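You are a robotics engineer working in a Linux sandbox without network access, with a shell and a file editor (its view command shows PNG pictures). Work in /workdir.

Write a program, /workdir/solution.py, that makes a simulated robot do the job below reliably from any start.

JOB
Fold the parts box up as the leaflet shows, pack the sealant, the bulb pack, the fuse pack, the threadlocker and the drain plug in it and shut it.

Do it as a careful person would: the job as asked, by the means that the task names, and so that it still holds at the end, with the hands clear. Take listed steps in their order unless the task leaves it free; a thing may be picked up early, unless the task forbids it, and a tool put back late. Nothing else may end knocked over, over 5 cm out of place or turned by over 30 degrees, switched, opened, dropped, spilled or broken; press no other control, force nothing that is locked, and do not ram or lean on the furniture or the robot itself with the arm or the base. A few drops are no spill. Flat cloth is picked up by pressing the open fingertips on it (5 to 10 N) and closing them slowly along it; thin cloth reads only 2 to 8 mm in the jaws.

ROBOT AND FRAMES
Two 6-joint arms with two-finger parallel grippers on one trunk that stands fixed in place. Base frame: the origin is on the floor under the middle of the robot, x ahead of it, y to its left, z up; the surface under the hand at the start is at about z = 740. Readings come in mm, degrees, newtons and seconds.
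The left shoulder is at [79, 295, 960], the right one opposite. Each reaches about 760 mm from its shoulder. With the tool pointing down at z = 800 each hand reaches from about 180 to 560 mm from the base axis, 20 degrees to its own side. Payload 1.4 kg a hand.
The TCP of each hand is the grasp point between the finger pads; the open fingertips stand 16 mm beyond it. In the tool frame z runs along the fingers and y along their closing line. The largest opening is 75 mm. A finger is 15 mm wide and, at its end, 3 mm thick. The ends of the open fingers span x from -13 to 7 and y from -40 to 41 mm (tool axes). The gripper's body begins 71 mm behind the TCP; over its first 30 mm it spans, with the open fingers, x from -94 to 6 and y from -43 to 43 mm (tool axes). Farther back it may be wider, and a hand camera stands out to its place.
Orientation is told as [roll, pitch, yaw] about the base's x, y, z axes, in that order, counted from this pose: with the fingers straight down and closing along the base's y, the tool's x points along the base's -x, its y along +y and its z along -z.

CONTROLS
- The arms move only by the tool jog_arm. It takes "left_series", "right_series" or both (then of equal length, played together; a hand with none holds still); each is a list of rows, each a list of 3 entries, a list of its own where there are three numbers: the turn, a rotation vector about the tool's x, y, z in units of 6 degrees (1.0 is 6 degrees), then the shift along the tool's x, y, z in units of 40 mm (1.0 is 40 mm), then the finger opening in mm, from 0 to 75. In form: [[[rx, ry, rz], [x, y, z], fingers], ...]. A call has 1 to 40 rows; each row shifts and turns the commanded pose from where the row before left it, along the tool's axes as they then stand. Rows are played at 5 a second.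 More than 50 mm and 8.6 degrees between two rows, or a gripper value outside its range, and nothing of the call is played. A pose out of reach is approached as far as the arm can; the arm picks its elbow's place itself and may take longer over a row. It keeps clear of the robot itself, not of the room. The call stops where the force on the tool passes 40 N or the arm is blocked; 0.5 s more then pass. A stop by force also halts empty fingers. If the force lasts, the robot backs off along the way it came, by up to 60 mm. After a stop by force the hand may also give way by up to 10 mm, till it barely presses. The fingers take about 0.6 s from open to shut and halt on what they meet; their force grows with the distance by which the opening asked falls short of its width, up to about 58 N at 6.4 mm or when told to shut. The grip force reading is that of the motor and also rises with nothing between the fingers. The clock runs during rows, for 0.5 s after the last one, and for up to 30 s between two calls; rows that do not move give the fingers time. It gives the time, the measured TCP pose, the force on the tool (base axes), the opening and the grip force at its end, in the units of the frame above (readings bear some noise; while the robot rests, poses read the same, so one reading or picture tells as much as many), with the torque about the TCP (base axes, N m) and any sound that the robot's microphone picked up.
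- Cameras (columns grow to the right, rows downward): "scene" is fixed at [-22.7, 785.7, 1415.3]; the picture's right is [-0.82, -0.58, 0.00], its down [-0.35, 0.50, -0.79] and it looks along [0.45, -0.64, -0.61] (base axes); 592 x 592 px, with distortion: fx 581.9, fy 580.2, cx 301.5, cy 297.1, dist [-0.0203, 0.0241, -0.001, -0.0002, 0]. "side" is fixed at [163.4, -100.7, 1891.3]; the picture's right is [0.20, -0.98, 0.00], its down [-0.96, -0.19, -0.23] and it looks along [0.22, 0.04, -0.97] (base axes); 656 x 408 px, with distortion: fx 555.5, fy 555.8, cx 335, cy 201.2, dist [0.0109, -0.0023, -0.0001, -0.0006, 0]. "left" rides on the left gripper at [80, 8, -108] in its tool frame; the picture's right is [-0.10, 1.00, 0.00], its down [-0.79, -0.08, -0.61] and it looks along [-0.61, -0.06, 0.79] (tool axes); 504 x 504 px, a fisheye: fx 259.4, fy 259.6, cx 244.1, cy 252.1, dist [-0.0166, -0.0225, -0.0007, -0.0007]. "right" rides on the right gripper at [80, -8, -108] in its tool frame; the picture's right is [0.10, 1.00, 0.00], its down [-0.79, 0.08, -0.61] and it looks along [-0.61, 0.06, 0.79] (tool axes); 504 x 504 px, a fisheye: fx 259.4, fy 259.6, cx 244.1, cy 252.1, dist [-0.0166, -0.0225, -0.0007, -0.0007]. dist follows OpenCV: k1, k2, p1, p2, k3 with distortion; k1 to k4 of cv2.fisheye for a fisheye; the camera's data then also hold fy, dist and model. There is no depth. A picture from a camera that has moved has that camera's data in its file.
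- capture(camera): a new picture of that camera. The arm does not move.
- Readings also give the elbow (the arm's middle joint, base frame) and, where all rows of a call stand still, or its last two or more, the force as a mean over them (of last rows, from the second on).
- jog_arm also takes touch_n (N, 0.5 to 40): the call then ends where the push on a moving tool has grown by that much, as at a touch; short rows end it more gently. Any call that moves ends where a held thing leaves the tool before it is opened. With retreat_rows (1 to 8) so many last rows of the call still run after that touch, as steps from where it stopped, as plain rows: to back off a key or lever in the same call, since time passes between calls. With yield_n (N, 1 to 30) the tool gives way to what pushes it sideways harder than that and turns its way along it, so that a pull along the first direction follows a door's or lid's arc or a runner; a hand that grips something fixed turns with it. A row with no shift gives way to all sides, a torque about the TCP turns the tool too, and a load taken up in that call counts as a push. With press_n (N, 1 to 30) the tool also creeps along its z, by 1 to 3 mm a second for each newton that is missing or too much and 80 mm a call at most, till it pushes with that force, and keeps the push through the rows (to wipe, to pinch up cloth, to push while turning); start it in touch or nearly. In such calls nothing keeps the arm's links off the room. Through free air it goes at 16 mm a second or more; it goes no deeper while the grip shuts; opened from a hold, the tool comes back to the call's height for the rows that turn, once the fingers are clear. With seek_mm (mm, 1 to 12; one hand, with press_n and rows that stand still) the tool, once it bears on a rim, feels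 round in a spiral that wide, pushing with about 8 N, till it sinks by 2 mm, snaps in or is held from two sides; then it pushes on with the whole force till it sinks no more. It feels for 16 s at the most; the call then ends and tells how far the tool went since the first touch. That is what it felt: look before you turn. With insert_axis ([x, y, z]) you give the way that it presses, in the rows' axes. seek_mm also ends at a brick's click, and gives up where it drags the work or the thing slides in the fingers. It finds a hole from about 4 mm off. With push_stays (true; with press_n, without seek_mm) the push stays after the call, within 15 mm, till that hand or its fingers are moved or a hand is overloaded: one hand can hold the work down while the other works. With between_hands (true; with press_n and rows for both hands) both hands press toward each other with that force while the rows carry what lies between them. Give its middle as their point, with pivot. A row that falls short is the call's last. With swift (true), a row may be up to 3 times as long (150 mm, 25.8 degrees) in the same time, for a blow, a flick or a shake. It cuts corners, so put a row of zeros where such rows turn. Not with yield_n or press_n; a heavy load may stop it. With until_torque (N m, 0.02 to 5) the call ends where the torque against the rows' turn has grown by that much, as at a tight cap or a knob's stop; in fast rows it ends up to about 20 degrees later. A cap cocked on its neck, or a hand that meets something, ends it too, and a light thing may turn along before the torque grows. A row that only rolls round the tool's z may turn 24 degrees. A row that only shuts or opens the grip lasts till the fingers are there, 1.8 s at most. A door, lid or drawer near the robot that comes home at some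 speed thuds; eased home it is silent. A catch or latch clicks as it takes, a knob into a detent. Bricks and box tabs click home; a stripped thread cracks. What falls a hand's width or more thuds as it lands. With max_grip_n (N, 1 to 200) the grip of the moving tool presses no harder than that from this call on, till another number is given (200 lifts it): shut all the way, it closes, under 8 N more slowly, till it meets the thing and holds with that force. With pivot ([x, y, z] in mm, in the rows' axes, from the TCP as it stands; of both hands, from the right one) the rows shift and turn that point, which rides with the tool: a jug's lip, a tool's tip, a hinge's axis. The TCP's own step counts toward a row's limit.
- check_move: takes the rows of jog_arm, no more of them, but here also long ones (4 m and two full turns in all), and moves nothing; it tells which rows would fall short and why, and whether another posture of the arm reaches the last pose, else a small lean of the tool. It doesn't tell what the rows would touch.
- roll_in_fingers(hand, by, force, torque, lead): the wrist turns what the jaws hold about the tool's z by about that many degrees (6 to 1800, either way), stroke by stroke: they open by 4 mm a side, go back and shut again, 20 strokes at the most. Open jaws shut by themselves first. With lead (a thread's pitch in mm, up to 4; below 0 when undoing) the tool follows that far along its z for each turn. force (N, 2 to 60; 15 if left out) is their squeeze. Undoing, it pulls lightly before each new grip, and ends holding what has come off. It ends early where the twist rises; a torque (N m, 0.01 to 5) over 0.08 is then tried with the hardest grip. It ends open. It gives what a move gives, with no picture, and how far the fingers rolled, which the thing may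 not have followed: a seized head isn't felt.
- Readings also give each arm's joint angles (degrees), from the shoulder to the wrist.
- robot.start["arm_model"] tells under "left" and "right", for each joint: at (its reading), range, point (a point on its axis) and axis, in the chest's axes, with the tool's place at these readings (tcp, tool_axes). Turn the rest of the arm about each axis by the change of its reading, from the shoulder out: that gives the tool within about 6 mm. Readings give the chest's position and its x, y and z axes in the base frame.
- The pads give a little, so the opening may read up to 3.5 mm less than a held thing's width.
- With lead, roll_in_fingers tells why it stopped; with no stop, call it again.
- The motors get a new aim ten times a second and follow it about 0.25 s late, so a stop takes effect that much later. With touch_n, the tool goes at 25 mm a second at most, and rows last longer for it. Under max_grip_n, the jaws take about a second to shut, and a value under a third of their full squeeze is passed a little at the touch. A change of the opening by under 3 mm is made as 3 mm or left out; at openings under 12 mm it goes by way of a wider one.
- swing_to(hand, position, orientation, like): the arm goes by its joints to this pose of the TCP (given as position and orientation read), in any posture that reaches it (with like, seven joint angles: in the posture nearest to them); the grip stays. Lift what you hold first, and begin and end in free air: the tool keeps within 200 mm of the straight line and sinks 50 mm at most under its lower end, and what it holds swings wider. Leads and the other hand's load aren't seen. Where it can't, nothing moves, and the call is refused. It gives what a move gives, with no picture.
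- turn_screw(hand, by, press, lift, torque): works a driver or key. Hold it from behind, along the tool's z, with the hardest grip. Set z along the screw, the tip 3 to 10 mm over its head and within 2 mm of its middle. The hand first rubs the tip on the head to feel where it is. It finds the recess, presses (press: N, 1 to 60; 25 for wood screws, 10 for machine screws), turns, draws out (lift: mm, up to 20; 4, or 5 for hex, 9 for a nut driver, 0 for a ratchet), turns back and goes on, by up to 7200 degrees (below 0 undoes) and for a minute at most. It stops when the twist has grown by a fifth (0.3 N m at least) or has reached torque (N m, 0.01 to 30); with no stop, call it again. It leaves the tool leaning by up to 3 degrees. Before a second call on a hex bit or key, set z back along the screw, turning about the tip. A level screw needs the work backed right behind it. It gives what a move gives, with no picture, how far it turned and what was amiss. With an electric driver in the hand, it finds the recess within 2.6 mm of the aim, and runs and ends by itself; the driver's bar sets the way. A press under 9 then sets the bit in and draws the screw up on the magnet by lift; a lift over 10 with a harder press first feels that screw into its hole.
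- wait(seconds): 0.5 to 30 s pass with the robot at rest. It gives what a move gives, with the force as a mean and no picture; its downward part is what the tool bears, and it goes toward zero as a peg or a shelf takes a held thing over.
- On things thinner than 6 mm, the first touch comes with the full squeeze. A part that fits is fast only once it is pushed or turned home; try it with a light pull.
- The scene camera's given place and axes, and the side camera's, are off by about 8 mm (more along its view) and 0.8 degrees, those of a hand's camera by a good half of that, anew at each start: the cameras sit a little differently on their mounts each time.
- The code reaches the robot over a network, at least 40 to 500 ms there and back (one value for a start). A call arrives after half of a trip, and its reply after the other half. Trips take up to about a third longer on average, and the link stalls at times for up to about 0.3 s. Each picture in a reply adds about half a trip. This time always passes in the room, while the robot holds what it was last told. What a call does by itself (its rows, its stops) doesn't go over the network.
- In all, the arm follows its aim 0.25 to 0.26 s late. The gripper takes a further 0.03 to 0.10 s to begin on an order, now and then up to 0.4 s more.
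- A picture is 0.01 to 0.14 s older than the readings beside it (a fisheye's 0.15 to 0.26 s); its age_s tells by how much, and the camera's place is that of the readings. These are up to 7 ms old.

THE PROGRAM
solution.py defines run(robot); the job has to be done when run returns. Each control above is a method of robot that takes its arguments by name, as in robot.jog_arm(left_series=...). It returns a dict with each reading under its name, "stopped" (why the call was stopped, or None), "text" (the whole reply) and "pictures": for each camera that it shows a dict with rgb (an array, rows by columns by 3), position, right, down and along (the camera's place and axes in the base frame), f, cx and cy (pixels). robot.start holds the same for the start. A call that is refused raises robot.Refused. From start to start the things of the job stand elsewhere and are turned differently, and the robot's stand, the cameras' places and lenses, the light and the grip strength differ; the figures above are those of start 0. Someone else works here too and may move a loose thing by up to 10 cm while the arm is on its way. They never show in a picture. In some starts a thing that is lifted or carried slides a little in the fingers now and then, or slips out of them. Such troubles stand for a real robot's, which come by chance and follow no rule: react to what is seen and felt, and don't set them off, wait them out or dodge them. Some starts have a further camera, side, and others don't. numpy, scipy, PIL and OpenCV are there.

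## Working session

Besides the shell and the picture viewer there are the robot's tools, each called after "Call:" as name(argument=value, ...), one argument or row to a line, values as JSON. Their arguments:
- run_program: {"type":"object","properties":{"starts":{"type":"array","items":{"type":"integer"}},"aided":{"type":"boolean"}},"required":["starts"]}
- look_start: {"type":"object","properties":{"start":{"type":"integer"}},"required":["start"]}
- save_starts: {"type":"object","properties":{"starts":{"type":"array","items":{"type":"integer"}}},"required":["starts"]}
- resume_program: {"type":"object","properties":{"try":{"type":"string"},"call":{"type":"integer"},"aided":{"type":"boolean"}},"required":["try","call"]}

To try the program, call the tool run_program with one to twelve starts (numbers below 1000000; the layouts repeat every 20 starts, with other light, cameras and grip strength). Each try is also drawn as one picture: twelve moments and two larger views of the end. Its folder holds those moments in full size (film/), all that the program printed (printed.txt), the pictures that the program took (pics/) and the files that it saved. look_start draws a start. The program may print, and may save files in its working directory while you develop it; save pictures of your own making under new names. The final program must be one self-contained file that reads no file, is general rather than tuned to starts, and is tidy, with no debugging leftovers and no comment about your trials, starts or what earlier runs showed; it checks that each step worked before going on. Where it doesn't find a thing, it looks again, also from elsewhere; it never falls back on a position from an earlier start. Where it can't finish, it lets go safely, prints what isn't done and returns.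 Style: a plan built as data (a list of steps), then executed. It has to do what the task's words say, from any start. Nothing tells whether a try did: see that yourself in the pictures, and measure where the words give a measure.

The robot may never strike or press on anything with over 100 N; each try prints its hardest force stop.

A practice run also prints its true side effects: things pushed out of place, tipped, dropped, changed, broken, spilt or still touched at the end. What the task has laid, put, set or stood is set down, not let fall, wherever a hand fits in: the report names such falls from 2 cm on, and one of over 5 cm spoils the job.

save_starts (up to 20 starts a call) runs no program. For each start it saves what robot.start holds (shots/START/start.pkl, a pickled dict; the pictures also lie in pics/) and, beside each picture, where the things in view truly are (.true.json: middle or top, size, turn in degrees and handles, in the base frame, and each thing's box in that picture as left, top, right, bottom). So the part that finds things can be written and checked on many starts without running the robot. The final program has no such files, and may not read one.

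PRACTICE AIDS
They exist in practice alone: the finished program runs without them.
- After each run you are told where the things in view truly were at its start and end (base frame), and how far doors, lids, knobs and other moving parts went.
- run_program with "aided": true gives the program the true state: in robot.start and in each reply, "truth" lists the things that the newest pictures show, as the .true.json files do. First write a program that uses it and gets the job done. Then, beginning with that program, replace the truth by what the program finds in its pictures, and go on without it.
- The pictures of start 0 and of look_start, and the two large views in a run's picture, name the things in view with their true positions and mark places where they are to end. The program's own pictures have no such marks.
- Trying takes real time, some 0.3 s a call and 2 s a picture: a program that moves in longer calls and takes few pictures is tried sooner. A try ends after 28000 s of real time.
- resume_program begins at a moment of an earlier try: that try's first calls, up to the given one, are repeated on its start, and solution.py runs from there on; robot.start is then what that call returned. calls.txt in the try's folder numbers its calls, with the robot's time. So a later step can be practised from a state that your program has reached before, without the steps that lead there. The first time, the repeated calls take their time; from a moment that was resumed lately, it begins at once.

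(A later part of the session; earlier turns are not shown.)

Call:
run_program(
  starts=[0,1,2,3,4,5,9,10,14,16,17,18],
  aided=true,
)

```text
start 0: the program ran to its end; ended at 107 s after 43 calls; force stops 0; side effects: none; picture: runs/060_start0/film.png
truly, at the start (base frame, mm): parts box middle [379.0, 64.0, 741.0], turned 3.0 degrees; sealant middle [486.0, -311.0, 751.0], turned 105.0 degrees; parts box inside top [379.0, 66.0, 743.0], turned 3.0 degrees; bulb pack middle [421.0, -202.0, 751.0], turned 12.0 degrees; fuse pack middle [570.0, -217.0, 749.0], turned -45.0 degrees; threadlocker middle [595.0, 478.0, 750.0], turned -70.0 degrees; drain plug middle [497.0, 384.0, 751.0], turned 11.0 degrees; parts box back wall middle [373.0, 172.0, 741.0], turned to -0.0 degrees (shut 90.0, open 0.0); parts box lid middle [367.0, 275.0, 741.0], turned to 0.0 degrees (shut 90.0, open 0.0); parts box left lid wing middle [250.0, 272.0, 741.0], turned to 0.0 degrees (shut 90.0, open 0.0); parts box left back ear middle [245.0, 164.0, 741.0], turned to 0.0 degrees (shut 90.0, open 0.0); parts box lid flap middle [362.0, 373.0, 741.0], turned to 0.0 degrees (shut 90.0, open 0.0); parts box right lid wing middle [484.0, 285.0, 741.0], turned to 0.0 degrees (shut 90.0, open 0.0); parts box right back ear middle [501.0, 179.0, 741.0], turned to 0.0 degrees (shut 90.0, open 0.0); parts box left side middle [251.0, 57.0, 741.0], turned to 0.0 degrees (shut 90.0, open 0.0); parts box right side middle [507.0, 71.0, 741.0], turned to 0.0 degrees (shut 90.0, open 0.0)
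truly, at the end (base frame, mm): parts box middle [379.0, 64.0, 741.0], turned 3.0 degrees; sealant middle [486.0, -311.0, 751.0], turned 105.0 degrees; parts box inside top [379.0, 66.0, 743.0], turned 3.0 degrees; bulb pack middle [421.0, -202.0, 751.0], turned 12.0 degrees; fuse pack middle [570.0, -217.0, 749.0], turned -45.0 degrees; threadlocker middle [595.0, 478.0, 750.0], turned -70.0 degrees; drain plug middle [497.0, 384.0, 751.0], turned 11.0 degrees; parts box left lid wing middle [250.0, 272.0, 741.0], turned to 0.0 degrees (shut 90.0, open 0.0); parts box lid flap middle [362.0, 373.0, 741.0], turned to 0.0 degrees (shut 90.0, open 0.0); parts box lid middle [367.0, 275.0, 741.0], turned to 0.0 degrees (shut 90.0, open 0.0); parts box left back ear middle [245.0, 164.0, 741.0], turned to 0.0 degrees (shut 90.0, open 0.0); parts box back wall middle [373.0, 172.0, 741.0], turned to -0.0 degrees (shut 90.0, open 0.0); parts box right lid wing middle [484.0, 285.0, 741.0], turned to 0.0 degrees (shut 90.0, open 0.0); parts box inner wall middle [388.0, -103.0, 741.0], turned to -0.0 degrees (shut 90.0, open 0.0); parts box right back ear middle [501.0, 179.0, 741.0], turned to 0.0 degrees (shut 90.0, open 0.0); parts box left side middle [251.0, 57.0, 741.0], turned to 0.0 degrees (shut 90.0, open 0.0)
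truly, parts that move: parts box back wall turns from 90 (shut) to 0 (open) degrees: -0 at the start, -0 to -0 on the way, -0 at the end; parts box lid turns from 90 (shut) to 0 (open) degrees: 0 at the start, 0 to 0 on the way, 0 at the end; parts box left lid wing turns from 90 (shut) to 0 (open) degrees: 0 at the start, 0 to 0 on the way, 0 at the end; parts box left back ear turns from 90 (shut) to 0 (open) degrees: 0 at the start, 0 to 0 on the way, 0 at the end; parts box lid flap turns from 90 (shut) to 0 (open) degrees: 0 at the start, 0 to 0 on the way, 0 at the end; parts box right lid wing turns from 90 (shut) to 0 (open) degrees: 0 at the start, 0 to 0 on the way, 0 at the end; parts box right back ear turns from 90 (shut) to 0 (open) degrees: 0 at the start, 0 to 0 on the way, 0 at the end; parts box left side turns from 90 (shut) to 0 (open) degrees: 0 at the start, 0 to 0 on the way, 0 at the end

start 1: the program ran to its end; ended at 109 s after 43 calls; force stops 0; side effects: none; picture: runs/060_start1/film.png
truly, at the start (base frame, mm): parts box middle [320.0, -111.0, 741.0], turned 9.0 degrees; sealant middle [536.0, -402.0, 751.0], turned 80.0 degrees; parts box inside top [320.0, -110.0, 743.0], turned 9.0 degrees; bulb pack middle [217.0, -377.0, 751.0], turned 62.0 degrees; fuse pack middle [498.0, -258.0, 749.0], turned -137.0 degrees; threadlocker middle [394.0, 454.0, 750.0], turned 131.0 degrees; drain plug middle [405.0, 257.0, 751.0], turned -119.0 degrees; parts box lid middle [286.0, 97.0, 741.0], turned to 0.0 degrees (shut 90.0, open 0.0); parts box back wall middle [302.0, -5.0, 741.0], turned to -0.0 degrees (shut 90.0, open 0.0); parts box left lid wing middle [169.0, 81.0, 741.0], turned to 0.0 degrees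 (shut 90.0, open 0.0); parts box front wall middle [337.0, -218.0, 741.0], turned to -0.0 degrees (shut 90.0, open 0.0); parts box left back ear middle [176.0, -26.0, 741.0], turned to 0.0 degrees (shut 90.0, open 0.0); parts box lid flap middle [270.0, 194.0, 741.0], turned to 0.0 degrees (shut 90.0, open 0.0); parts box wall top middle [342.0, -248.0, 741.0], turned to -0.0 degrees (shut 90.0, open 0.0); parts box right lid wing middle [401.0, 119.0, 741.0], turned to 0.0 degrees (shut 90.0, open 0.0); parts box left front ear middle [211.0, -238.0, 741.0], turned to -0.0 degrees (shut 90.0, open 0.0)
truly, at the end (base frame, mm): parts box middle [320.0, -111.0, 741.0], turned 9.0 degrees; sealant middle [536.0, -402.0, 751.0], turned 80.0 degrees; parts box inside top [320.0, -110.0, 743.0], turned 9.0 degrees; bulb pack middle [217.0, -377.0, 751.0], turned 62.0 degrees; fuse pack middle [498.0, -258.0, 749.0], turned -137.0 degrees; threadlocker middle [394.0, 454.0, 750.0], turned 131.0 degrees; drain plug middle [405.0, 257.0, 751.0], turned -119.0 degrees; parts box inner wall middle [347.0, -277.0, 741.0], turned to -0.0 degrees (shut 90.0, open 0.0); parts box wall top middle [342.0, -248.0, 741.0], turned to -0.0 degrees (shut 90.0, open 0.0); parts box left front ear middle [211.0, -238.0, 741.0], turned to -0.0 degrees (shut 90.0, open 0.0); parts box front wall middle [337.0, -218.0, 741.0], turned to -0.0 degrees (shut 90.0, open 0.0); parts box lid flap middle [270.0, 194.0, 741.0], turned to 0.0 degrees (shut 90.0, open 0.0); parts box left side middle [193.0, -132.0, 741.0], turned to 0.0 degrees (shut 90.0, open 0.0); parts box right front ear middle [463.0, -197.0, 741.0], turned to -0.0 degrees (shut 90.0, open 0.0); parts box lid middle [286.0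, 97.0, 741.0], turned to 0.0 degrees (shut 90.0, open 0.0); parts box right lid wing middle [401.0, 119.0, 741.0], turned to 0.0 degrees (shut 90.0, open 0.0)
truly, parts that move: parts box lid turns from 90 (shut) to 0 (open) degrees: 0 at the start, 0 to 0 on the way, 0 at the end; parts box back wall turns from 90 (shut) to 0 (open) degrees: -0 at the start, -0 to -0 on the way, -0 at the end; parts box left lid wing turns from 90 (shut) to 0 (open) degrees: 0 at the start, 0 to 0 on the way, 0 at the end; parts box front wall turns from 90 (shut) to 0 (open) degrees: -0 at the start, -0 to -0 on the way, -0 at the end; parts box left back ear turns from 90 (shut) to 0 (open) degrees: 0 at the start, 0 to 0 on the way, 0 at the end; parts box lid flap turns from 90 (shut) to 0 (open) degrees: 0 at the start, 0 to 0 on the way, 0 at the end; parts box wall top turns from 90 (shut) to 0 (open) degrees: -0 at the start, -0 to -0 on the way, -0 at the end; parts box right lid wing turns from 90 (shut) to 0 (open) degrees: 0 at the start, 0 to 0 on the way, 0 at the end

start 2: the program ran to its end; ended at 97 s after 43 calls; force stops 0; side effects: none; picture: runs/060_start2/film.png
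truly, at the start (base frame, mm): parts box middle [470.0, -123.0, 741.0], turned 19.0 degrees; sealant middle [541.0, -396.0, 751.0], turned 0.0 degrees; parts box inside top [469.0, -122.0, 743.0], turned 19.0 degrees; bulb pack middle [395.0, -419.0, 751.0], turned 130.0 degrees; fuse pack middle [648.0, -480.0, 749.0], turned -171.0 degrees; threadlocker middle [433.0, 400.0, 750.0], turned 143.0 degrees; drain plug middle [523.0, 240.0, 751.0], turned -11.0 degrees; parts box lid flap middle [371.0, 170.0, 741.0], turned to 0.0 degrees (shut 90.0, open 0.0); parts box left front ear middle [383.0, -266.0, 741.0], turned to -0.0 degrees (shut 90.0, open 0.0); parts box lid middle [402.0, 77.0, 741.0], turned to 0.0 degrees (shut 90.0, open 0.0); parts box right lid wing middle [513.0, 118.0, 741.0], turned to 0.0 degrees (shut 90.0, open 0.0); parts box left lid wing middle [290.0, 43.0, 741.0], turned to 0.0 degrees (shut 90.0, open 0.0); parts box inner wall middle [523.0, -282.0, 741.0], turned to -0.0 degrees (shut 90.0, open 0.0)
truly, at the end (base frame, mm): parts box middle [470.0, -123.0, 741.0], turned 19.0 degrees; sealant middle [541.0, -396.0, 751.0], turned 0.0 degrees; parts box inside top [469.0, -122.0, 743.0], turned 19.0 degrees; bulb pack middle [395.0, -419.0, 751.0], turned 130.0 degrees; fuse pack middle [648.0, -480.0, 749.0], turned -171.0 degrees; threadlocker middle [433.0, 400.0, 750.0], turned 143.0 degrees; drain plug middle [523.0, 240.0, 751.0], turned -11.0 degrees; parts box left front ear middle [383.0, -266.0, 741.0], turned to -0.0 degrees (shut 90.0, open 0.0); parts box left side middle [348.0, -164.0, 741.0], turned to 0.0 degrees (shut 90.0, open 0.0); parts box lid flap middle [371.0, 170.0, 741.0], turned to 0.0 degrees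 (shut 90.0, open 0.0); parts box wall top middle [514.0, -254.0, 741.0], turned to -0.0 degrees (shut 90.0, open 0.0); parts box front wall middle [504.0, -226.0, 741.0], turned to -0.0 degrees (shut 90.0, open 0.0); parts box inner wall middle [523.0, -282.0, 741.0], turned to -0.0 degrees (shut 90.0, open 0.0); parts box left back ear middle [314.0, -62.0, 741.0], turned to 0.0 degrees (shut 90.0, open 0.0); parts box lid middle [402.0, 77.0, 741.0], turned to 0.0 degrees (shut 90.0, open 0.0); parts box left lid wing middle [290.0, 43.0, 741.0], turned to 0.0 degrees (shut 90.0, open 0.0)
truly, parts that move: parts box lid flap turns from 90 (shut) to 0 (open) degrees: 0 at the start, 0 to 0 on the way, 0 at the end; parts box left front ear turns from 90 (shut) to 0 (open) degrees: -0 at the start, -0 to -0 on the way, -0 at the end; parts box lid turns from 90 (shut) to 0 (open) degrees: 0 at the start, 0 to 0 on the way, 0 at the end; parts box right lid wing turns from 90 (shut) to 0 (open) degrees: 0 at the start, 0 to 0 on the way, 0 at the end; parts box left lid wing turns from 90 (shut) to 0 (open) degrees: 0 at the start, 0 to 0 on the way, 0 at the end; parts box inner wall turns from 90 (shut) to 0 (open) degrees: -0 at the start, -0 to -0 on the way, -0 at the end; parts box left side turns from 90 (shut) to 0 (open) degrees: 0 at the start, 0 to 0 on the way, 0 at the end; parts box wall top turns from 90 (shut) to 0 (open) degrees: -0 at the start, -0 to -0 on the way, -0 at the end

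start 3: the program ran to its end; ended at 107 s after 43 calls; force stops 0; side effects: none; picture: runs/060_start3/film.png
truly, at the start (base frame, mm): parts box middle [343.0, -167.0, 741.0], turned 3.0 degrees; sealant middle [563.0, -510.0, 751.0], turned 130.0 degrees; parts box inside top [343.0, -165.0, 743.0], turned 3.0 degrees; bulb pack middle [400.0, -453.0, 751.0], turned -69.0 degrees; fuse pack middle [684.0, -387.0, 749.0], turned 164.0 degrees; threadlocker middle [479.0, 202.0, 750.0], turned 177.0 degrees; drain plug middle [560.0, 269.0, 751.0], turned 148.0 degrees; parts box front wall middle [348.0, -275.0, 741.0], turned to -0.0 degrees (shut 90.0, open 0.0); parts box wall top middle [349.0, -305.0, 741.0], turned to -0.0 degrees (shut 90.0, open 0.0); parts box left front ear middle [220.0, -280.0, 741.0], turned to -0.0 degrees (shut 90.0, open 0.0); parts box inner wall middle [350.0, -334.0, 741.0], turned to -0.0 degrees (shut 90.0, open 0.0); parts box left side middle [215.0, -172.0, 741.0], turned to 0.0 degrees (shut 90.0, open 0.0); parts box right front ear middle [476.0, -269.0, 741.0], turned to -0.0 degrees (shut 90.0, open 0.0); parts box right side middle [471.0, -161.0, 741.0], turned to 0.0 degrees (shut 90.0, open 0.0); parts box lid flap middle [330.0, 143.0, 741.0], turned to 0.0 degrees (shut 90.0, open 0.0); parts box back wall middle [338.0, -59.0, 741.0], turned to -0.0 degrees (shut 90.0, open 0.0)
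truly, at the end (base frame, mm): parts box middle [343.0, -167.0, 741.0], turned 3.0 degrees; sealant middle [563.0, -510.0, 751.0], turned 130.0 degrees; parts box inside top [343.0, -165.0, 743.0], turned 3.0 degrees; bulb pack middle [400.0, -453.0, 751.0], turned -69.0 degrees; fuse pack middle [684.0, -387.0, 749.0], turned 164.0 degrees; threadlocker middle [479.0, 202.0, 750.0], turned 177.0 degrees; drain plug middle [560.0, 269.0, 751.0], turned 148.0 degrees; parts box inner wall middle [350.0, -334.0, 741.0], turned to -0.0 degrees (shut 90.0, open 0.0); parts box wall top middle [349.0, -305.0, 741.0], turned to -0.0 degrees (shut 90.0, open 0.0); parts box left front ear middle [220.0, -280.0, 741.0], turned to -0.0 degrees (shut 90.0, open 0.0); parts box front wall middle [348.0, -275.0, 741.0], turned to -0.0 degrees (shut 90.0, open 0.0); parts box left side middle [215.0, -172.0, 741.0], turned to 0.0 degrees (shut 90.0, open 0.0); parts box lid flap middle [330.0, 143.0, 741.0], turned to 0.0 degrees (shut 90.0, open 0.0); parts box right front ear middle [476.0, -269.0, 741.0], turned to -0.0 degrees (shut 90.0, open 0.0); parts box right side middle [471.0, -161.0, 741.0], turned to 0.0 degrees (shut 90.0, open 0.0); parts box left back ear middle [211.0, -65.0, 741.0], turned to 0.0 degrees (shut 90.0, open 0.0)
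truly, parts that move: parts box front wall turns from 90 (shut) to 0 (open) degrees: -0 at the start, -0 to -0 on the way, -0 at the end; parts box wall top turns from 90 (shut) to 0 (open) degrees: -0 at the start, -0 to -0 on the way, -0 at the end; parts box left front ear turns from 90 (shut) to 0 (open) degrees: -0 at the start, -0 to -0 on the way, -0 at the end; parts box inner wall turns from 90 (shut) to 0 (open) degrees: -0 at the start, -0 to -0 on the way, -0 at the end; parts box left side turns from 90 (shut) to 0 (open) degrees: 0 at the start, 0 to 0 on the way, 0 at the end; parts box right front ear turns from 90 (shut) to 0 (open) degrees: -0 at the start, -0 to -0 on the way, -0 at the end; parts box right side turns from 90 (shut) to 0 (open) degrees: 0 at the start, 0 to 0 on the way, 0 at the end; parts box lid flap turns from 90 (shut) to 0 (open) degrees: 0 at the start, 0 to 0 on the way, 0 at the end

start 4: the program ran to its end; ended at 119 s after 43 calls; force stops 0; side effects: none; picture: runs/060_start4/film.png
truly, at the start (base frame, mm): parts box middle [482.0, 3.0, 741.0], turned -2.0 degrees; sealant middle [426.0, -310.0, 751.0], turned -28.0 degrees; parts box inside top [482.0, 5.0, 743.0], turned -2.0 degrees; bulb pack middle [319.0, -212.0, 751.0], turned -124.0 degrees; fuse pack middle [498.0, -396.0, 749.0], turned 148.0 degrees; threadlocker middle [237.0, 324.0, 750.0], turned -104.0 degrees; drain plug middle [349.0, 532.0, 751.0], turned -120.0 degrees; parts box left back ear middle [358.0, 115.0, 741.0], turned to 0.0 degrees (shut 90.0, open 0.0); parts box left lid wing middle [372.0, 222.0, 741.0], turned to 0.0 degrees (shut 90.0, open 0.0); parts box left side middle [354.0, 7.0, 741.0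], turned to 0.0 degrees (shut 90.0, open 0.0); parts box left front ear middle [351.0, -100.0, 741.0], turned to -0.0 degrees (shut 90.0, open 0.0); parts box back wall middle [486.0, 111.0, 741.0], turned to -0.0 degrees (shut 90.0, open 0.0); parts box lid middle [489.0, 214.0, 741.0], turned to 0.0 degrees (shut 90.0, open 0.0); parts box inner wall middle [477.0, -164.0, 741.0], turned to -0.0 degrees (shut 90.0, open 0.0); parts box wall top middle [478.0, -135.0, 741.0], turned to -0.0 degrees (shut 90.0, open 0.0); parts box front wall middle [479.0, -105.0, 741.0], turned to -0.0 degrees (shut 90.0, open 0.0)
truly, at the end (base frame, mm): parts box middle [482.0, 3.0, 741.0], turned -2.0 degrees; sealant middle [426.0, -310.0, 751.0], turned -28.0 degrees; parts box inside top [482.0, 5.0, 743.0], turned -2.0 degrees; bulb pack middle [319.0, -212.0, 751.0], turned -124.0 degrees; fuse pack middle [498.0, -396.0, 749.0], turned 148.0 degrees; threadlocker middle [237.0, 324.0, 750.0], turned -104.0 degrees; drain plug middle [349.0, 532.0, 751.0], turned -120.0 degrees; parts box left lid wing middle [372.0, 222.0, 741.0], turned to 0.0 degrees (shut 90.0, open 0.0); parts box lid flap middle [492.0, 313.0, 741.0], turned to 0.0 degrees (shut 90.0, open 0.0); parts box left back ear middle [358.0, 115.0, 741.0], turned to 0.0 degrees (shut 90.0, open 0.0); parts box lid middle [489.0, 214.0, 741.0], turned to 0.0 degrees (shut 90.0, open 0.0); parts box left front ear middle [351.0, -100.0, 741.0], turned to -0.0 degrees (shut 90.0, open 0.0); parts box inner wall middle [477.0, -164.0, 741.0], turned to -0.0 degrees (shut 90.0, open 0.0); parts box wall top middle [478.0, -135.0, 741.0], turned to -0.0 degrees (shut 90.0, open 0.0); parts box back wall middle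 [486.0, 111.0, 741.0], turned to -0.0 degrees (shut 90.0, open 0.0); parts box front wall middle [479.0, -105.0, 741.0], turned to -0.0 degrees (shut 90.0, open 0.0)
truly, parts that move: parts box left back ear turns from 90 (shut) to 0 (open) degrees: 0 at the start, 0 to 0 on the way, 0 at the end; parts box left lid wing turns from 90 (shut) to 0 (open) degrees: 0 at the start, 0 to 0 on the way, 0 at the end; parts box left side turns from 90 (shut) to 0 (open) degrees: 0 at the start, 0 to 0 on the way, 0 at the end; parts box left front ear turns from 90 (shut) to 0 (open) degrees: -0 at the start, -0 to -0 on the way, -0 at the end; parts box back wall turns from 90 (shut) to 0 (open) degrees: -0 at the start, -0 to -0 on the way, -0 at the end; parts box lid turns from 90 (shut) to 0 (open) degrees: 0 at the start, 0 to 0 on the way, 0 at the end; parts box inner wall turns from 90 (shut) to 0 (open) degrees: -0 at the start, -0 to -0 on the way, -0 at the end; parts box wall top turns from 90 (shut) to 0 (open) degrees: -0 at the start, -0 to -0 on the way, -0 at the end

start 5: the program ran to its end; ended at 102 s after 43 calls; force stops 0; side effects: none; picture: runs/060_start5/film.png
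truly, at the start (base frame, mm): parts box middle [446.0, 86.0, 741.0], turned 23.0 degrees; sealant middle [748.0, -242.0, 751.0], turned -82.0 degrees; parts box inside top [445.0, 87.0, 743.0], turned 23.0 degrees; bulb pack middle [456.0, -261.0, 751.0], turned -22.0 degrees; fuse pack middle [652.0, -153.0, 749.0], turned -112.0 degrees; threadlocker middle [724.0, 477.0, 750.0], turned 104.0 degrees; drain plug middle [539.0, 408.0, 751.0], turned -82.0 degrees; parts box back wall middle [403.0, 185.0, 741.0], turned to -0.0 degrees (shut 90.0, open 0.0); parts box left back ear middle [286.0, 135.0, 741.0], turned to 0.0 degrees (shut 90.0, open 0.0); parts box lid middle [363.0, 280.0, 741.0], turned to 0.0 degrees (shut 90.0, open 0.0); parts box left lid wing middle [254.0, 237.0, 741.0], turned to 0.0 degrees (shut 90.0, open 0.0); parts box left side middle [328.0, 36.0, 741.0], turned to 0.0 degrees (shut 90.0, open 0.0); parts box right back ear middle [521.0, 235.0, 741.0], turned to 0.0 degrees (shut 90.0, open 0.0); parts box right lid wing middle [470.0, 329.0, 741.0], turned to 0.0 degrees (shut 90.0, open 0.0); parts box right side middle [564.0, 136.0, 741.0], turned to 0.0 degrees (shut 90.0, open 0.0); parts box lid flap middle [324.0, 371.0, 741.0], turned to 0.0 degrees (shut 90.0, open 0.0)
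truly, at the end (base frame, mm): parts box middle [446.0, 86.0, 741.0], turned 23.0 degrees; sealant middle [748.0, -242.0, 751.0], turned -82.0 degrees; parts box inside top [445.0, 87.0, 743.0], turned 23.0 degrees; bulb pack middle [456.0, -261.0, 751.0], turned -22.0 degrees; fuse pack middle [652.0, -153.0, 749.0], turned -112.0 degrees; threadlocker middle [724.0, 477.0, 750.0], turned 104.0 degrees; drain plug middle [539.0, 408.0, 751.0], turned -82.0 degrees; parts box lid flap middle [324.0, 371.0, 741.0], turned to 0.0 degrees (shut 90.0, open 0.0); parts box lid middle [363.0, 280.0, 741.0], turned to 0.0 degrees (shut 90.0, open 0.0); parts box left lid wing middle [254.0, 237.0, 741.0], turned to 0.0 degrees (shut 90.0, open 0.0); parts box right lid wing middle [470.0, 329.0, 741.0], turned to 0.0 degrees (shut 90.0, open 0.0); parts box back wall middle [403.0, 185.0, 741.0], turned to -0.0 degrees (shut 90.0, open 0.0); parts box left back ear middle [286.0, 135.0, 741.0], turned to 0.0 degrees (shut 90.0, open 0.0); parts box right back ear middle [521.0, 235.0, 741.0], turned to 0.0 degrees (shut 90.0, open 0.0); parts box left front ear middle [370.0, -63.0, 741.0], turned to -0.0 degrees (shut 90.0, open 0.0); parts box left side middle [328.0, 36.0, 741.0], turned to 0.0 degrees (shut 90.0, open 0.0)
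truly, parts that move: parts box back wall turns from 90 (shut) to 0 (open) degrees: -0 at the start, -0 to -0 on the way, -0 at the end; parts box left back ear turns from 90 (shut) to 0 (open) degrees: 0 at the start, 0 to 0 on the way, 0 at the end; parts box lid turns from 90 (shut) to 0 (open) degrees: 0 at the start, 0 to 0 on the way, 0 at the end; parts box left lid wing turns from 90 (shut) to 0 (open) degrees: 0 at the start, 0 to 0 on the way, 0 at the end; parts box left side turns from 90 (shut) to 0 (open) degrees: 0 at the start, 0 to 0 on the way, 0 at the end; parts box right back ear turns from 90 (shut) to 0 (open) degrees: 0 at the start, 0 to 0 on the way, 0 at the end; parts box right lid wing turns from 90 (shut) to 0 (open) degrees: 0 at the start, 0 to 0 on the way, 0 at the end; parts box right side turns from 90 (shut) to 0 (open) degrees: 0 at the start, 0 to 0 on the way, 0 at the end

start 9: the program ran to its end; ended at 98 s after 43 calls; force stops 0; side effects: none; picture: runs/060_start9/film.png
truly, at the start (base frame, mm): parts box middle [296.0, -104.0, 741.0], turned -15.0 degrees; sealant middle [316.0, -409.0, 751.0], turned 34.0 degrees; parts box inside top [296.0, -102.0, 743.0], turned -15.0 degrees; bulb pack middle [434.0, -324.0, 751.0], turned -21.0 degrees; fuse pack middle [449.0, -467.0, 749.0], turned 113.0 degrees; threadlocker middle [215.0, 317.0, 750.0], turned 70.0 degrees; drain plug middle [527.0, 417.0, 751.0], turned 157.0 degrees; parts box back wall middle [323.0, 1.0, 741.0], turned to -0.0 degrees (shut 90.0, open 0.0); parts box left back ear middle [199.0, 33.0, 741.0], turned to 0.0 degrees (shut 90.0, open 0.0); parts box left lid wing middle [236.0, 134.0, 741.0], turned to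 0.0 degrees (shut 90.0, open 0.0); parts box lid middle [349.0, 101.0, 741.0], turned to 0.0 degrees (shut 90.0, open 0.0); parts box lid flap middle [373.0, 196.0, 741.0], turned to 0.0 degrees (shut 90.0, open 0.0); parts box left side middle [172.0, -72.0, 741.0], turned to 0.0 degrees (shut 90.0, open 0.0); parts box right lid wing middle [463.0, 75.0, 741.0], turned to 0.0 degrees (shut 90.0, open 0.0); parts box right back ear middle [447.0, -32.0, 741.0], turned to 0.0 degrees (shut 90.0, open 0.0); parts box right side middle [420.0, -136.0, 741.0], turned to 0.0 degrees (shut 90.0, open 0.0)
truly, at the end (base frame, mm): parts box middle [296.0, -104.0, 741.0], turned -15.0 degrees; sealant middle [316.0, -409.0, 751.0], turned 34.0 degrees; parts box inside top [296.0, -102.0, 743.0], turned -15.0 degrees; bulb pack middle [434.0, -324.0, 751.0], turned -21.0 degrees; fuse pack middle [449.0, -467.0, 749.0], turned 113.0 degrees; threadlocker middle [215.0, 317.0, 750.0], turned 70.0 degrees; drain plug middle [527.0, 417.0, 751.0], turned 157.0 degrees; parts box inner wall middle [254.0, -266.0, 741.0], turned to -0.0 degrees (shut 90.0, open 0.0); parts box wall top middle [261.0, -237.0, 741.0], turned to -0.0 degrees (shut 90.0, open 0.0); parts box front wall middle [269.0, -208.0, 741.0], turned to -0.0 degrees (shut 90.0, open 0.0); parts box right front ear middle [393.0, -240.0, 741.0], turned to -0.0 degrees (shut 90.0, open 0.0); parts box lid flap middle [373.0, 196.0, 741.0], turned to 0.0 degrees (shut 90.0, open 0.0); parts box left lid wing middle [236.0, 134.0, 741.0], turned to 0.0 degrees (shut 90.0, open 0.0); parts box left front ear middle [145.0, -176.0, 741.0], turned to -0.0 degrees (shut 90.0, open 0.0); parts box lid middle [349.0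, 101.0, 741.0], turned to 0.0 degrees (shut 90.0, open 0.0); parts box right side middle [420.0, -136.0, 741.0], turned to 0.0 degrees (shut 90.0, open 0.0)
truly, parts that move: parts box back wall turns from 90 (shut) to 0 (open) degrees: -0 at the start, -0 to -0 on the way, -0 at the end; parts box left back ear turns from 90 (shut) to 0 (open) degrees: 0 at the start, 0 to 0 on the way, 0 at the end; parts box left lid wing turns from 90 (shut) to 0 (open) degrees: 0 at the start, 0 to 0 on the way, 0 at the end; parts box lid turns from 90 (shut) to 0 (open) degrees: 0 at the start, 0 to 0 on the way, 0 at the end; parts box lid flap turns from 90 (shut) to 0 (open) degrees: 0 at the start, 0 to 0 on the way, 0 at the end; parts box left side turns from 90 (shut) to 0 (open) degrees: 0 at the start, 0 to 0 on the way, 0 at the end; parts box right lid wing turns from 90 (shut) to 0 (open) degrees: 0 at the start, 0 to 0 on the way, 0 at the end; parts box right back ear turns from 90 (shut) to 0 (open) degrees: 0 at the start, 0 to 0 on the way, 0 at the end

start 10: the program ran to its end; ended at 113 s after 43 calls; force stops 0; side effects: none; picture: runs/060_start10/film.png
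truly, at the start (base frame, mm): parts box middle [468.0, -142.0, 741.0], turned 26.0 degrees; sealant middle [396.0, -414.0, 751.0], turned 17.0 degrees; parts box inside top [468.0, -140.0, 743.0], turned 26.0 degrees; bulb pack middle [552.0, -448.0, 751.0], turned 150.0 degrees; fuse pack middle [702.0, -467.0, 749.0], turned 85.0 degrees; threadlocker middle [547.0, 233.0, 750.0], turned -17.0 degrees; drain plug middle [670.0, 329.0, 751.0], turned -179.0 degrees; parts box lid flap middle [334.0, 138.0, 741.0], turned to 0.0 degrees (shut 90.0, open 0.0); parts box lid middle [377.0, 49.0, 741.0], turned to 0.0 degrees (shut 90.0, open 0.0); parts box left lid wing middle [269.0, 1.0, 741.0], turned to 0.0 degrees (shut 90.0, open 0.0); parts box right lid wing middle [481.0, 103.0, 741.0], turned to 0.0 degrees (shut 90.0, open 0.0); parts box back wall middle [421.0, -44.0, 741.0], turned to -0.0 degrees (shut 90.0, open 0.0); parts box left back ear middle [306.0, -100.0, 741.0], turned to 0.0 degrees (shut 90.0, open 0.0); parts box right back ear middle [537.0, 11.0, 741.0], turned to 0.0 degrees (shut 90.0, open 0.0); parts box left side middle [353.0, -197.0, 741.0], turned to 0.0 degrees (shut 90.0, open 0.0); parts box right side middle [584.0, -86.0, 741.0], turned to 0.0 degrees (shut 90.0, open 0.0)
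truly, at the end (base frame, mm): parts box middle [468.0, -142.0, 741.0], turned 26.0 degrees; sealant middle [396.0, -414.0, 751.0], turned 17.0 degrees; parts box inside top [468.0, -140.0, 743.0], turned 26.0 degrees; bulb pack middle [552.0, -448.0, 751.0], turned 150.0 degrees; fuse pack middle [702.0, -467.0, 749.0], turned 85.0 degrees; threadlocker middle [547.0, 233.0, 750.0], turned -17.0 degrees; drain plug middle [670.0, 329.0, 751.0], turned -179.0 degrees; parts box left front ear middle [400.0, -294.0, 741.0], turned to -0.0 degrees (shut 90.0, open 0.0); parts box left side middle [353.0, -197.0, 741.0], turned to 0.0 degrees (shut 90.0, open 0.0); parts box lid flap middle [334.0, 138.0, 741.0], turned to 0.0 degrees (shut 90.0, open 0.0); parts box left back ear middle [306.0, -100.0, 741.0], turned to 0.0 degrees (shut 90.0, open 0.0); parts box front wall middle [515.0, -239.0, 741.0], turned to -0.0 degrees (shut 90.0, open 0.0); parts box wall top middle [528.0, -266.0, 741.0], turned to -0.0 degrees (shut 90.0, open 0.0); parts box inner wall middle [541.0, -292.0, 741.0], turned to -0.0 degrees (shut 90.0, open 0.0); parts box lid middle [377.0, 49.0, 741.0], turned to 0.0 degrees (shut 90.0, open 0.0); parts box right lid wing middle [481.0, 103.0, 741.0], turned to 0.0 degrees (shut 90.0, open 0.0)
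truly, parts that move: parts box lid flap turns from 90 (shut) to 0 (open) degrees: 0 at the start, 0 to 0 on the way, 0 at the end; parts box lid turns from 90 (shut) to 0 (open) degrees: 0 at the start, 0 to 0 on the way, 0 at the end; parts box left lid wing turns from 90 (shut) to 0 (open) degrees: 0 at the start, 0 to 0 on the way, 0 at the end; parts box right lid wing turns from 90 (shut) to 0 (open) degrees: 0 at the start, 0 to 0 on the way, 0 at the end; parts box back wall turns from 90 (shut) to 0 (open) degrees: -0 at the start, -0 to -0 on the way, -0 at the end; parts box left back ear turns from 90 (shut) to 0 (open) degrees: 0 at the start, 0 to 0 on the way, 0 at the end; parts box right back ear turns from 90 (shut) to 0 (open) degrees: 0 at the start, 0 to 0 on the way, 0 at the end; parts box left side turns from 90 (shut) to 0 (open) degrees: 0 at the start, 0 to 0 on the way, 0 at the end

start 14: the program ran to its end; ended at 114 s after 43 calls; force stops 0; side effects: none; picture: runs/060_start14/film.png
truly, at the start (base frame, mm): parts box middle [334.0, 32.0, 741.0], turned -17.0 degrees; sealant middle [492.0, -147.0, 751.0], turned -99.0 degrees; parts box inside top [334.0, 33.0, 743.0], turned -17.0 degrees; bulb pack middle [297.0, -254.0, 751.0], turned 112.0 degrees; fuse pack middle [416.0, -240.0, 749.0], turned 92.0 degrees; threadlocker middle [281.0, 497.0, 750.0], turned -114.0 degrees; drain plug middle [494.0, 399.0, 751.0], turned 122.0 degrees; parts box lid middle [395.0, 234.0, 741.0], turned to 0.0 degrees (shut 90.0, open 0.0); parts box back wall middle [365.0, 135.0, 741.0], turned to -0.0 degrees (shut 90.0, open 0.0); parts box left lid wing middle [283.0, 271.0, 741.0], turned to 0.0 degrees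 (shut 90.0, open 0.0); parts box right lid wing middle [508.0, 203.0, 741.0], turned to 0.0 degrees (shut 90.0, open 0.0); parts box lid flap middle [423.0, 328.0, 741.0], turned to 0.0 degrees (shut 90.0, open 0.0); parts box left back ear middle [242.0, 171.0, 741.0], turned to 0.0 degrees (shut 90.0, open 0.0); parts box right back ear middle [487.0, 98.0, 741.0], turned to 0.0 degrees (shut 90.0, open 0.0); parts box left side middle [211.0, 69.0, 741.0], turned to 0.0 degrees (shut 90.0, open 0.0); parts box right side middle [457.0, -5.0, 741.0], turned to 0.0 degrees (shut 90.0, open 0.0)
truly, at the end (base frame, mm): parts box middle [334.0, 32.0, 741.0], turned -17.0 degrees; sealant middle [492.0, -147.0, 751.0], turned -99.0 degrees; parts box inside top [334.0, 33.0, 743.0], turned -17.0 degrees; bulb pack middle [297.0, -254.0, 751.0], turned 112.0 degrees; fuse pack middle [416.0, -240.0, 749.0], turned 92.0 degrees; threadlocker middle [281.0, 497.0, 750.0], turned -114.0 degrees; drain plug middle [494.0, 399.0, 751.0], turned 122.0 degrees; parts box left lid wing middle [283.0, 271.0, 741.0], turned to 0.0 degrees (shut 90.0, open 0.0); parts box lid flap middle [423.0, 328.0, 741.0], turned to 0.0 degrees (shut 90.0, open 0.0); parts box lid middle [395.0, 234.0, 741.0], turned to 0.0 degrees (shut 90.0, open 0.0); parts box left back ear middle [242.0, 171.0, 741.0], turned to 0.0 degrees (shut 90.0, open 0.0); parts box inner wall middle [286.0, -129.0, 741.0], turned to -0.0 degrees (shut 90.0, open 0.0); parts box back wall middle [365.0, 135.0, 741.0], turned to -0.0 degrees (shut 90.0, open 0.0); parts box wall top middle [294.0, -101.0, 741.0], turned to -0.0 degrees (shut 90.0, open 0.0); parts box front wall middle [303.0, -72.0, 741.0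], turned to -0.0 degrees (shut 90.0, open 0.0); parts box right lid wing middle [508.0, 203.0, 741.0], turned to 0.0 degrees (shut 90.0, open 0.0)
truly, parts that move: parts box lid turns from 90 (shut) to 0 (open) degrees: 0 at the start, 0 to 0 on the way, 0 at the end; parts box back wall turns from 90 (shut) to 0 (open) degrees: -0 at the start, -0 to -0 on the way, -0 at the end; parts box left lid wing turns from 90 (shut) to 0 (open) degrees: 0 at the start, 0 to 0 on the way, 0 at the end; parts box right lid wing turns from 90 (shut) to 0 (open) degrees: 0 at the start, 0 to 0 on the way, 0 at the end; parts box lid flap turns from 90 (shut) to 0 (open) degrees: 0 at the start, 0 to 0 on the way, 0 at the end; parts box left back ear turns from 90 (shut) to 0 (open) degrees: 0 at the start, 0 to 0 on the way, 0 at the end; parts box right back ear turns from 90 (shut) to 0 (open) degrees: 0 at the start, 0 to 0 on the way, 0 at the end; parts box left side turns from 90 (shut) to 0 (open) degrees: 0 at the start, 0 to 0 on the way, 0 at the end

start 16: the program ran to its end; ended at 98 s after 43 calls; force stops 0; side effects: none; picture: runs/060_start16/film.png
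truly, at the start (base frame, mm): parts box middle [384.0, 9.0, 741.0], turned -9.0 degrees; sealant middle [285.0, -258.0, 751.0], turned 161.0 degrees; parts box inside top [384.0, 11.0, 743.0], turned -9.0 degrees; bulb pack middle [405.0, -269.0, 751.0], turned -140.0 degrees; fuse pack middle [425.0, -374.0, 749.0], turned -123.0 degrees; threadlocker middle [415.0, 492.0, 750.0], turned 54.0 degrees; drain plug middle [496.0, 460.0, 751.0], turned 87.0 degrees; parts box back wall middle [401.0, 116.0, 741.0], turned to -0.0 degrees (shut 90.0, open 0.0); parts box lid middle [418.0, 218.0, 741.0], turned to 0.0 degrees (shut 90.0, open 0.0); parts box left lid wing middle [302.0, 240.0, 741.0], turned to 0.0 degrees (shut 90.0, open 0.0); parts box left back ear middle [275.0, 136.0, 741.0], turned to 0.0 degrees (shut 90.0, open 0.0); parts box lid flap middle [433.0, 315.0, 741.0], turned to 0.0 degrees (shut 90.0, open 0.0); parts box left side middle [258.0, 30.0, 741.0], turned to 0.0 degrees (shut 90.0, open 0.0); parts box wall top middle [362.0, -127.0, 741.0], turned to -0.0 degrees (shut 90.0, open 0.0); parts box inner wall middle [357.0, -156.0, 741.0], turned to -0.0 degrees (shut 90.0, open 0.0); parts box right lid wing middle [534.0, 202.0, 741.0], turned to 0.0 degrees (shut 90.0, open 0.0)
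truly, at the end (base frame, mm): parts box middle [384.0, 9.0, 741.0], turned -9.0 degrees; sealant middle [285.0, -258.0, 751.0], turned 161.0 degrees; parts box inside top [384.0, 11.0, 743.0], turned -9.0 degrees; bulb pack middle [405.0, -269.0, 751.0], turned -140.0 degrees; fuse pack middle [425.0, -374.0, 749.0], turned -123.0 degrees; threadlocker middle [415.0, 492.0, 750.0], turned 54.0 degrees; drain plug middle [496.0, 460.0, 751.0], turned 87.0 degrees; parts box left lid wing middle [302.0, 240.0, 741.0], turned to 0.0 degrees (shut 90.0, open 0.0); parts box lid flap middle [433.0, 315.0, 741.0], turned to 0.0 degrees (shut 90.0, open 0.0); parts box lid middle [418.0, 218.0, 741.0], turned to 0.0 degrees (shut 90.0, open 0.0); parts box inner wall middle [357.0, -156.0, 741.0], turned to -0.0 degrees (shut 90.0, open 0.0); parts box left back ear middle [275.0, 136.0, 741.0], turned to 0.0 degrees (shut 90.0, open 0.0); parts box wall top middle [362.0, -127.0, 741.0], turned to -0.0 degrees (shut 90.0, open 0.0); parts box back wall middle [401.0, 116.0, 741.0], turned to -0.0 degrees (shut 90.0, open 0.0); parts box front wall middle [367.0, -98.0, 741.0], turned to -0.0 degrees (shut 90.0, open 0.0); parts box left front ear middle [241.0, -77.0, 741.0], turned to -0.0 degrees (shut 90.0, open 0.0)
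truly, parts that move: parts box back wall turns from 90 (shut) to 0 (open) degrees: -0 at the start, -0 to -0 on the way, -0 at the end; parts box lid turns from 90 (shut) to 0 (open) degrees: 0 at the start, 0 to 0 on the way, 0 at the end; parts box left lid wing turns from 90 (shut) to 0 (open) degrees: 0 at the start, 0 to 0 on the way, 0 at the end; parts box left back ear turns from 90 (shut) to 0 (open) degrees: 0 at the start, 0 to 0 on the way, 0 at the end; parts box lid flap turns from 90 (shut) to 0 (open) degrees: 0 at the start, 0 to 0 on the way, 0 at the end; parts box left side turns from 90 (shut) to 0 (open) degrees: 0 at the start, 0 to 0 on the way, 0 at the end; parts box wall top turns from 90 (shut) to 0 (open) degrees: -0 at the start, -0 to -0 on the way, -0 at the end; parts box inner wall turns from 90 (shut) to 0 (open) degrees: -0 at the start, -0 to -0 on the way, -0 at the end

start 17: the program ran to its end; ended at 106 s after 43 calls; force stops 0; side effects: none; picture: runs/060_start17/film.png
truly, at the start (base frame, mm): parts box middle [295.0, -48.0, 741.0], turned -8.0 degrees; sealant middle [353.0, -336.0, 751.0], turned -135.0 degrees; parts box inside top [296.0, -46.0, 743.0], turned -8.0 degrees; bulb pack middle [533.0, -303.0, 751.0], turned -48.0 degrees; fuse pack middle [357.0, -486.0, 749.0], turned 144.0 degrees; threadlocker middle [535.0, 301.0, 750.0], turned -25.0 degrees; drain plug middle [369.0, 314.0, 751.0], turned 178.0 degrees; parts box back wall middle [311.0, 59.0, 741.0], turned to -0.0 degrees (shut 90.0, open 0.0); parts box left back ear middle [184.0, 77.0, 741.0], turned to 0.0 degrees (shut 90.0, open 0.0); parts box lid middle [326.0, 161.0, 741.0], turned to 0.0 degrees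 (shut 90.0, open 0.0); parts box left side middle [168.0, -29.0, 741.0], turned to 0.0 degrees (shut 90.0, open 0.0); parts box left lid wing middle [210.0, 181.0, 741.0], turned to 0.0 degrees (shut 90.0, open 0.0); parts box right back ear middle [438.0, 40.0, 741.0], turned to 0.0 degrees (shut 90.0, open 0.0); parts box inner wall middle [271.0, -214.0, 741.0], turned to -0.0 degrees (shut 90.0, open 0.0); parts box wall top middle [275.0, -185.0, 741.0], turned to -0.0 degrees (shut 90.0, open 0.0); parts box right side middle [422.0, -67.0, 741.0], turned to 0.0 degrees (shut 90.0, open 0.0)
truly, at the end (base frame, mm): parts box middle [295.0, -48.0, 741.0], turned -8.0 degrees; sealant middle [353.0, -336.0, 751.0], turned -135.0 degrees; parts box inside top [296.0, -46.0, 743.0], turned -8.0 degrees; bulb pack middle [533.0, -303.0, 751.0], turned -48.0 degrees; fuse pack middle [357.0, -486.0, 749.0], turned 144.0 degrees; threadlocker middle [535.0, 301.0, 750.0], turned -25.0 degrees; drain plug middle [369.0, 314.0, 751.0], turned 178.0 degrees; parts box lid flap middle [340.0, 258.0, 741.0], turned to 0.0 degrees (shut 90.0, open 0.0); parts box inner wall middle [271.0, -214.0, 741.0], turned to -0.0 degrees (shut 90.0, open 0.0); parts box wall top middle [275.0, -185.0, 741.0], turned to -0.0 degrees (shut 90.0, open 0.0); parts box left lid wing middle [210.0, 181.0, 741.0], turned to 0.0 degrees (shut 90.0, open 0.0); parts box lid middle [326.0, 161.0, 741.0], turned to 0.0 degrees (shut 90.0, open 0.0); parts box front wall middle [280.0, -155.0, 741.0], turned to -0.0 degrees (shut 90.0, open 0.0); parts box right front ear middle [406.0, -173.0, 741.0], turned to -0.0 degrees (shut 90.0, open 0.0); parts box left front ear middle [153.0,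 -136.0, 741.0], turned to -0.0 degrees (shut 90.0, open 0.0); parts box right lid wing middle [443.0, 147.0, 741.0], turned to 0.0 degrees (shut 90.0, open 0.0)
truly, parts that move: parts box back wall turns from 90 (shut) to 0 (open) degrees: -0 at the start, -0 to -0 on the way, -0 at the end; parts box left back ear turns from 90 (shut) to 0 (open) degrees: 0 at the start, 0 to 0 on the way, 0 at the end; parts box lid turns from 90 (shut) to 0 (open) degrees: 0 at the start, 0 to 0 on the way, 0 at the end; parts box left side turns from 90 (shut) to 0 (open) degrees: 0 at the start, 0 to 0 on the way, 0 at the end; parts box left lid wing turns from 90 (shut) to 0 (open) degrees: 0 at the start, 0 to 0 on the way, 0 at the end; parts box right back ear turns from 90 (shut) to 0 (open) degrees: 0 at the start, 0 to 0 on the way, 0 at the end; parts box inner wall turns from 90 (shut) to 0 (open) degrees: -0 at the start, -0 to -0 on the way, -0 at the end; parts box wall top turns from 90 (shut) to 0 (open) degrees: -0 at the start, -0 to -0 on the way, -0 at the end

start 18: the program ran to its end; ended at 97 s after 43 calls; force stops 0; side effects: none; picture: runs/060_start18/film.png
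truly, at the start (base frame, mm): parts box middle [433.0, 39.0, 741.0], turned -176.0 degrees; sealant middle [579.0, -342.0, 751.0], turned 100.0 degrees; parts box inside top [433.0, 37.0, 743.0], turned -176.0 degrees; bulb pack middle [504.0, -471.0, 751.0], turned 134.0 degrees; fuse pack middle [667.0, -386.0, 749.0], turned 82.0 degrees; threadlocker middle [654.0, 346.0, 750.0], turned -84.0 degrees; drain plug middle [594.0, 447.0, 751.0], turned -119.0 degrees; parts box inner wall middle [422.0, 206.0, 741.0], turned to -0.0 degrees (shut 90.0, open 0.0); parts box lid flap middle [452.0, -271.0, 741.0], turned to 0.0 degrees (shut 90.0, open 0.0); parts box wall top middle [424.0, 176.0, 741.0], turned to -0.0 degrees (shut 90.0, open 0.0); parts box right lid wing middle [329.0, -183.0, 741.0], turned to 0.0 degrees (shut 90.0, open 0.0); parts box front wall middle [426.0, 147.0, 741.0], turned to -0.0 degrees (shut 90.0, open 0.0); parts box right front ear middle [298.0, 138.0, 741.0], turned to -0.0 degrees (shut 90.0, open 0.0); parts box lid middle [446.0, -172.0, 741.0], turned to 0.0 degrees (shut 90.0, open 0.0)
truly, at the end (base frame, mm): parts box middle [433.0, 39.0, 741.0], turned -176.0 degrees; sealant middle [579.0, -342.0, 751.0], turned 100.0 degrees; parts box inside top [433.0, 37.0, 743.0], turned -176.0 degrees; bulb pack middle [504.0, -471.0, 751.0], turned 134.0 degrees; fuse pack middle [667.0, -386.0, 749.0], turned 82.0 degrees; threadlocker middle [654.0, 346.0, 750.0], turned -84.0 degrees; drain plug middle [594.0, 447.0, 751.0], turned -119.0 degrees; parts box right lid wing middle [329.0, -183.0, 741.0], turned to 0.0 degrees (shut 90.0, open 0.0); parts box lid flap middle [452.0, -271.0, 741.0], turned to 0.0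 degrees (shut 90.0, open 0.0); parts box inner wall middle [422.0, 206.0, 741.0], turned to -0.0 degrees (shut 90.0, open 0.0); parts box right front ear middle [298.0, 138.0, 741.0], turned to -0.0 degrees (shut 90.0, open 0.0); parts box wall top middle [424.0, 176.0, 741.0], turned to -0.0 degrees (shut 90.0, open 0.0); parts box lid middle [446.0, -172.0, 741.0], turned to 0.0 degrees (shut 90.0, open 0.0); parts box front wall middle [426.0, 147.0, 741.0], turned to -0.0 degrees (shut 90.0, open 0.0); parts box right back ear middle [312.0, -77.0, 741.0], turned to 0.0 degrees (shut 90.0, open 0.0); parts box right side middle [305.0, 31.0, 741.0], turned to 0.0 degrees (shut 90.0, open 0.0)
truly, parts that move: parts box inner wall turns from 90 (shut) to 0 (open) degrees: -0 at the start, -0 to -0 on the way, -0 at the end; parts box lid flap turns from 90 (shut) to 0 (open) degrees: 0 at the start, 0 to 0 on the way, 0 at the end; parts box wall top turns from 90 (shut) to 0 (open) degrees: -0 at the start, -0 to -0 on the way, -0 at the end; parts box right lid wing turns from 90 (shut) to 0 (open) degrees: 0 at the start, 0 to 0 on the way, 0 at the end; parts box front wall turns from 90 (shut) to 0 (open) degrees: -0 at the start, -0 to -0 on the way, -0 at the end; parts box right front ear turns from 90 (shut) to 0 (open) degrees: -0 at the start, -0 to -0 on the way, -0 at the end; parts box lid turns from 90 (shut) to 0 (open) degrees: 0 at the start, 0 to 0 on the way, 0 at the end; parts box right side turns from 90 (shut) to 0 (open) degrees: 0 at the start, 0 to 0 on the way, 0 at the end
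```

```bash
cd /workdir; ls runs/060_start0 | head; cat > dev/cv1.py <<'E'
from vt import *
def sheet_raw(st):
    log=load(f'060_start{st}');ims=[]
    for n,k,r in log:
        if n=='capture' and k['camera'] in SIDE: ims.append(cv2.resize(r['pictures'][k['camera']]['rgb'][::-1,::-1,::-1],(300,300),interpolation=cv2.INTER_AREA))
    sheet(ims,5)
sheet_raw(sys.argv[1])
E
sed -i "s#sorted(glob.glob('/workdir/runs/'+run+'\*'))\[-1\]#sorted(glob.glob('/workdir/runs/'+run) or glob.glob('/workdir/runs/'+run+'*'))[-1]#" dev/vt.py; cd dev; python3 cv1.py 17
```

```text
calls.txt
film
film.png
log.pkl
pics
printed.txt
solution.py
```

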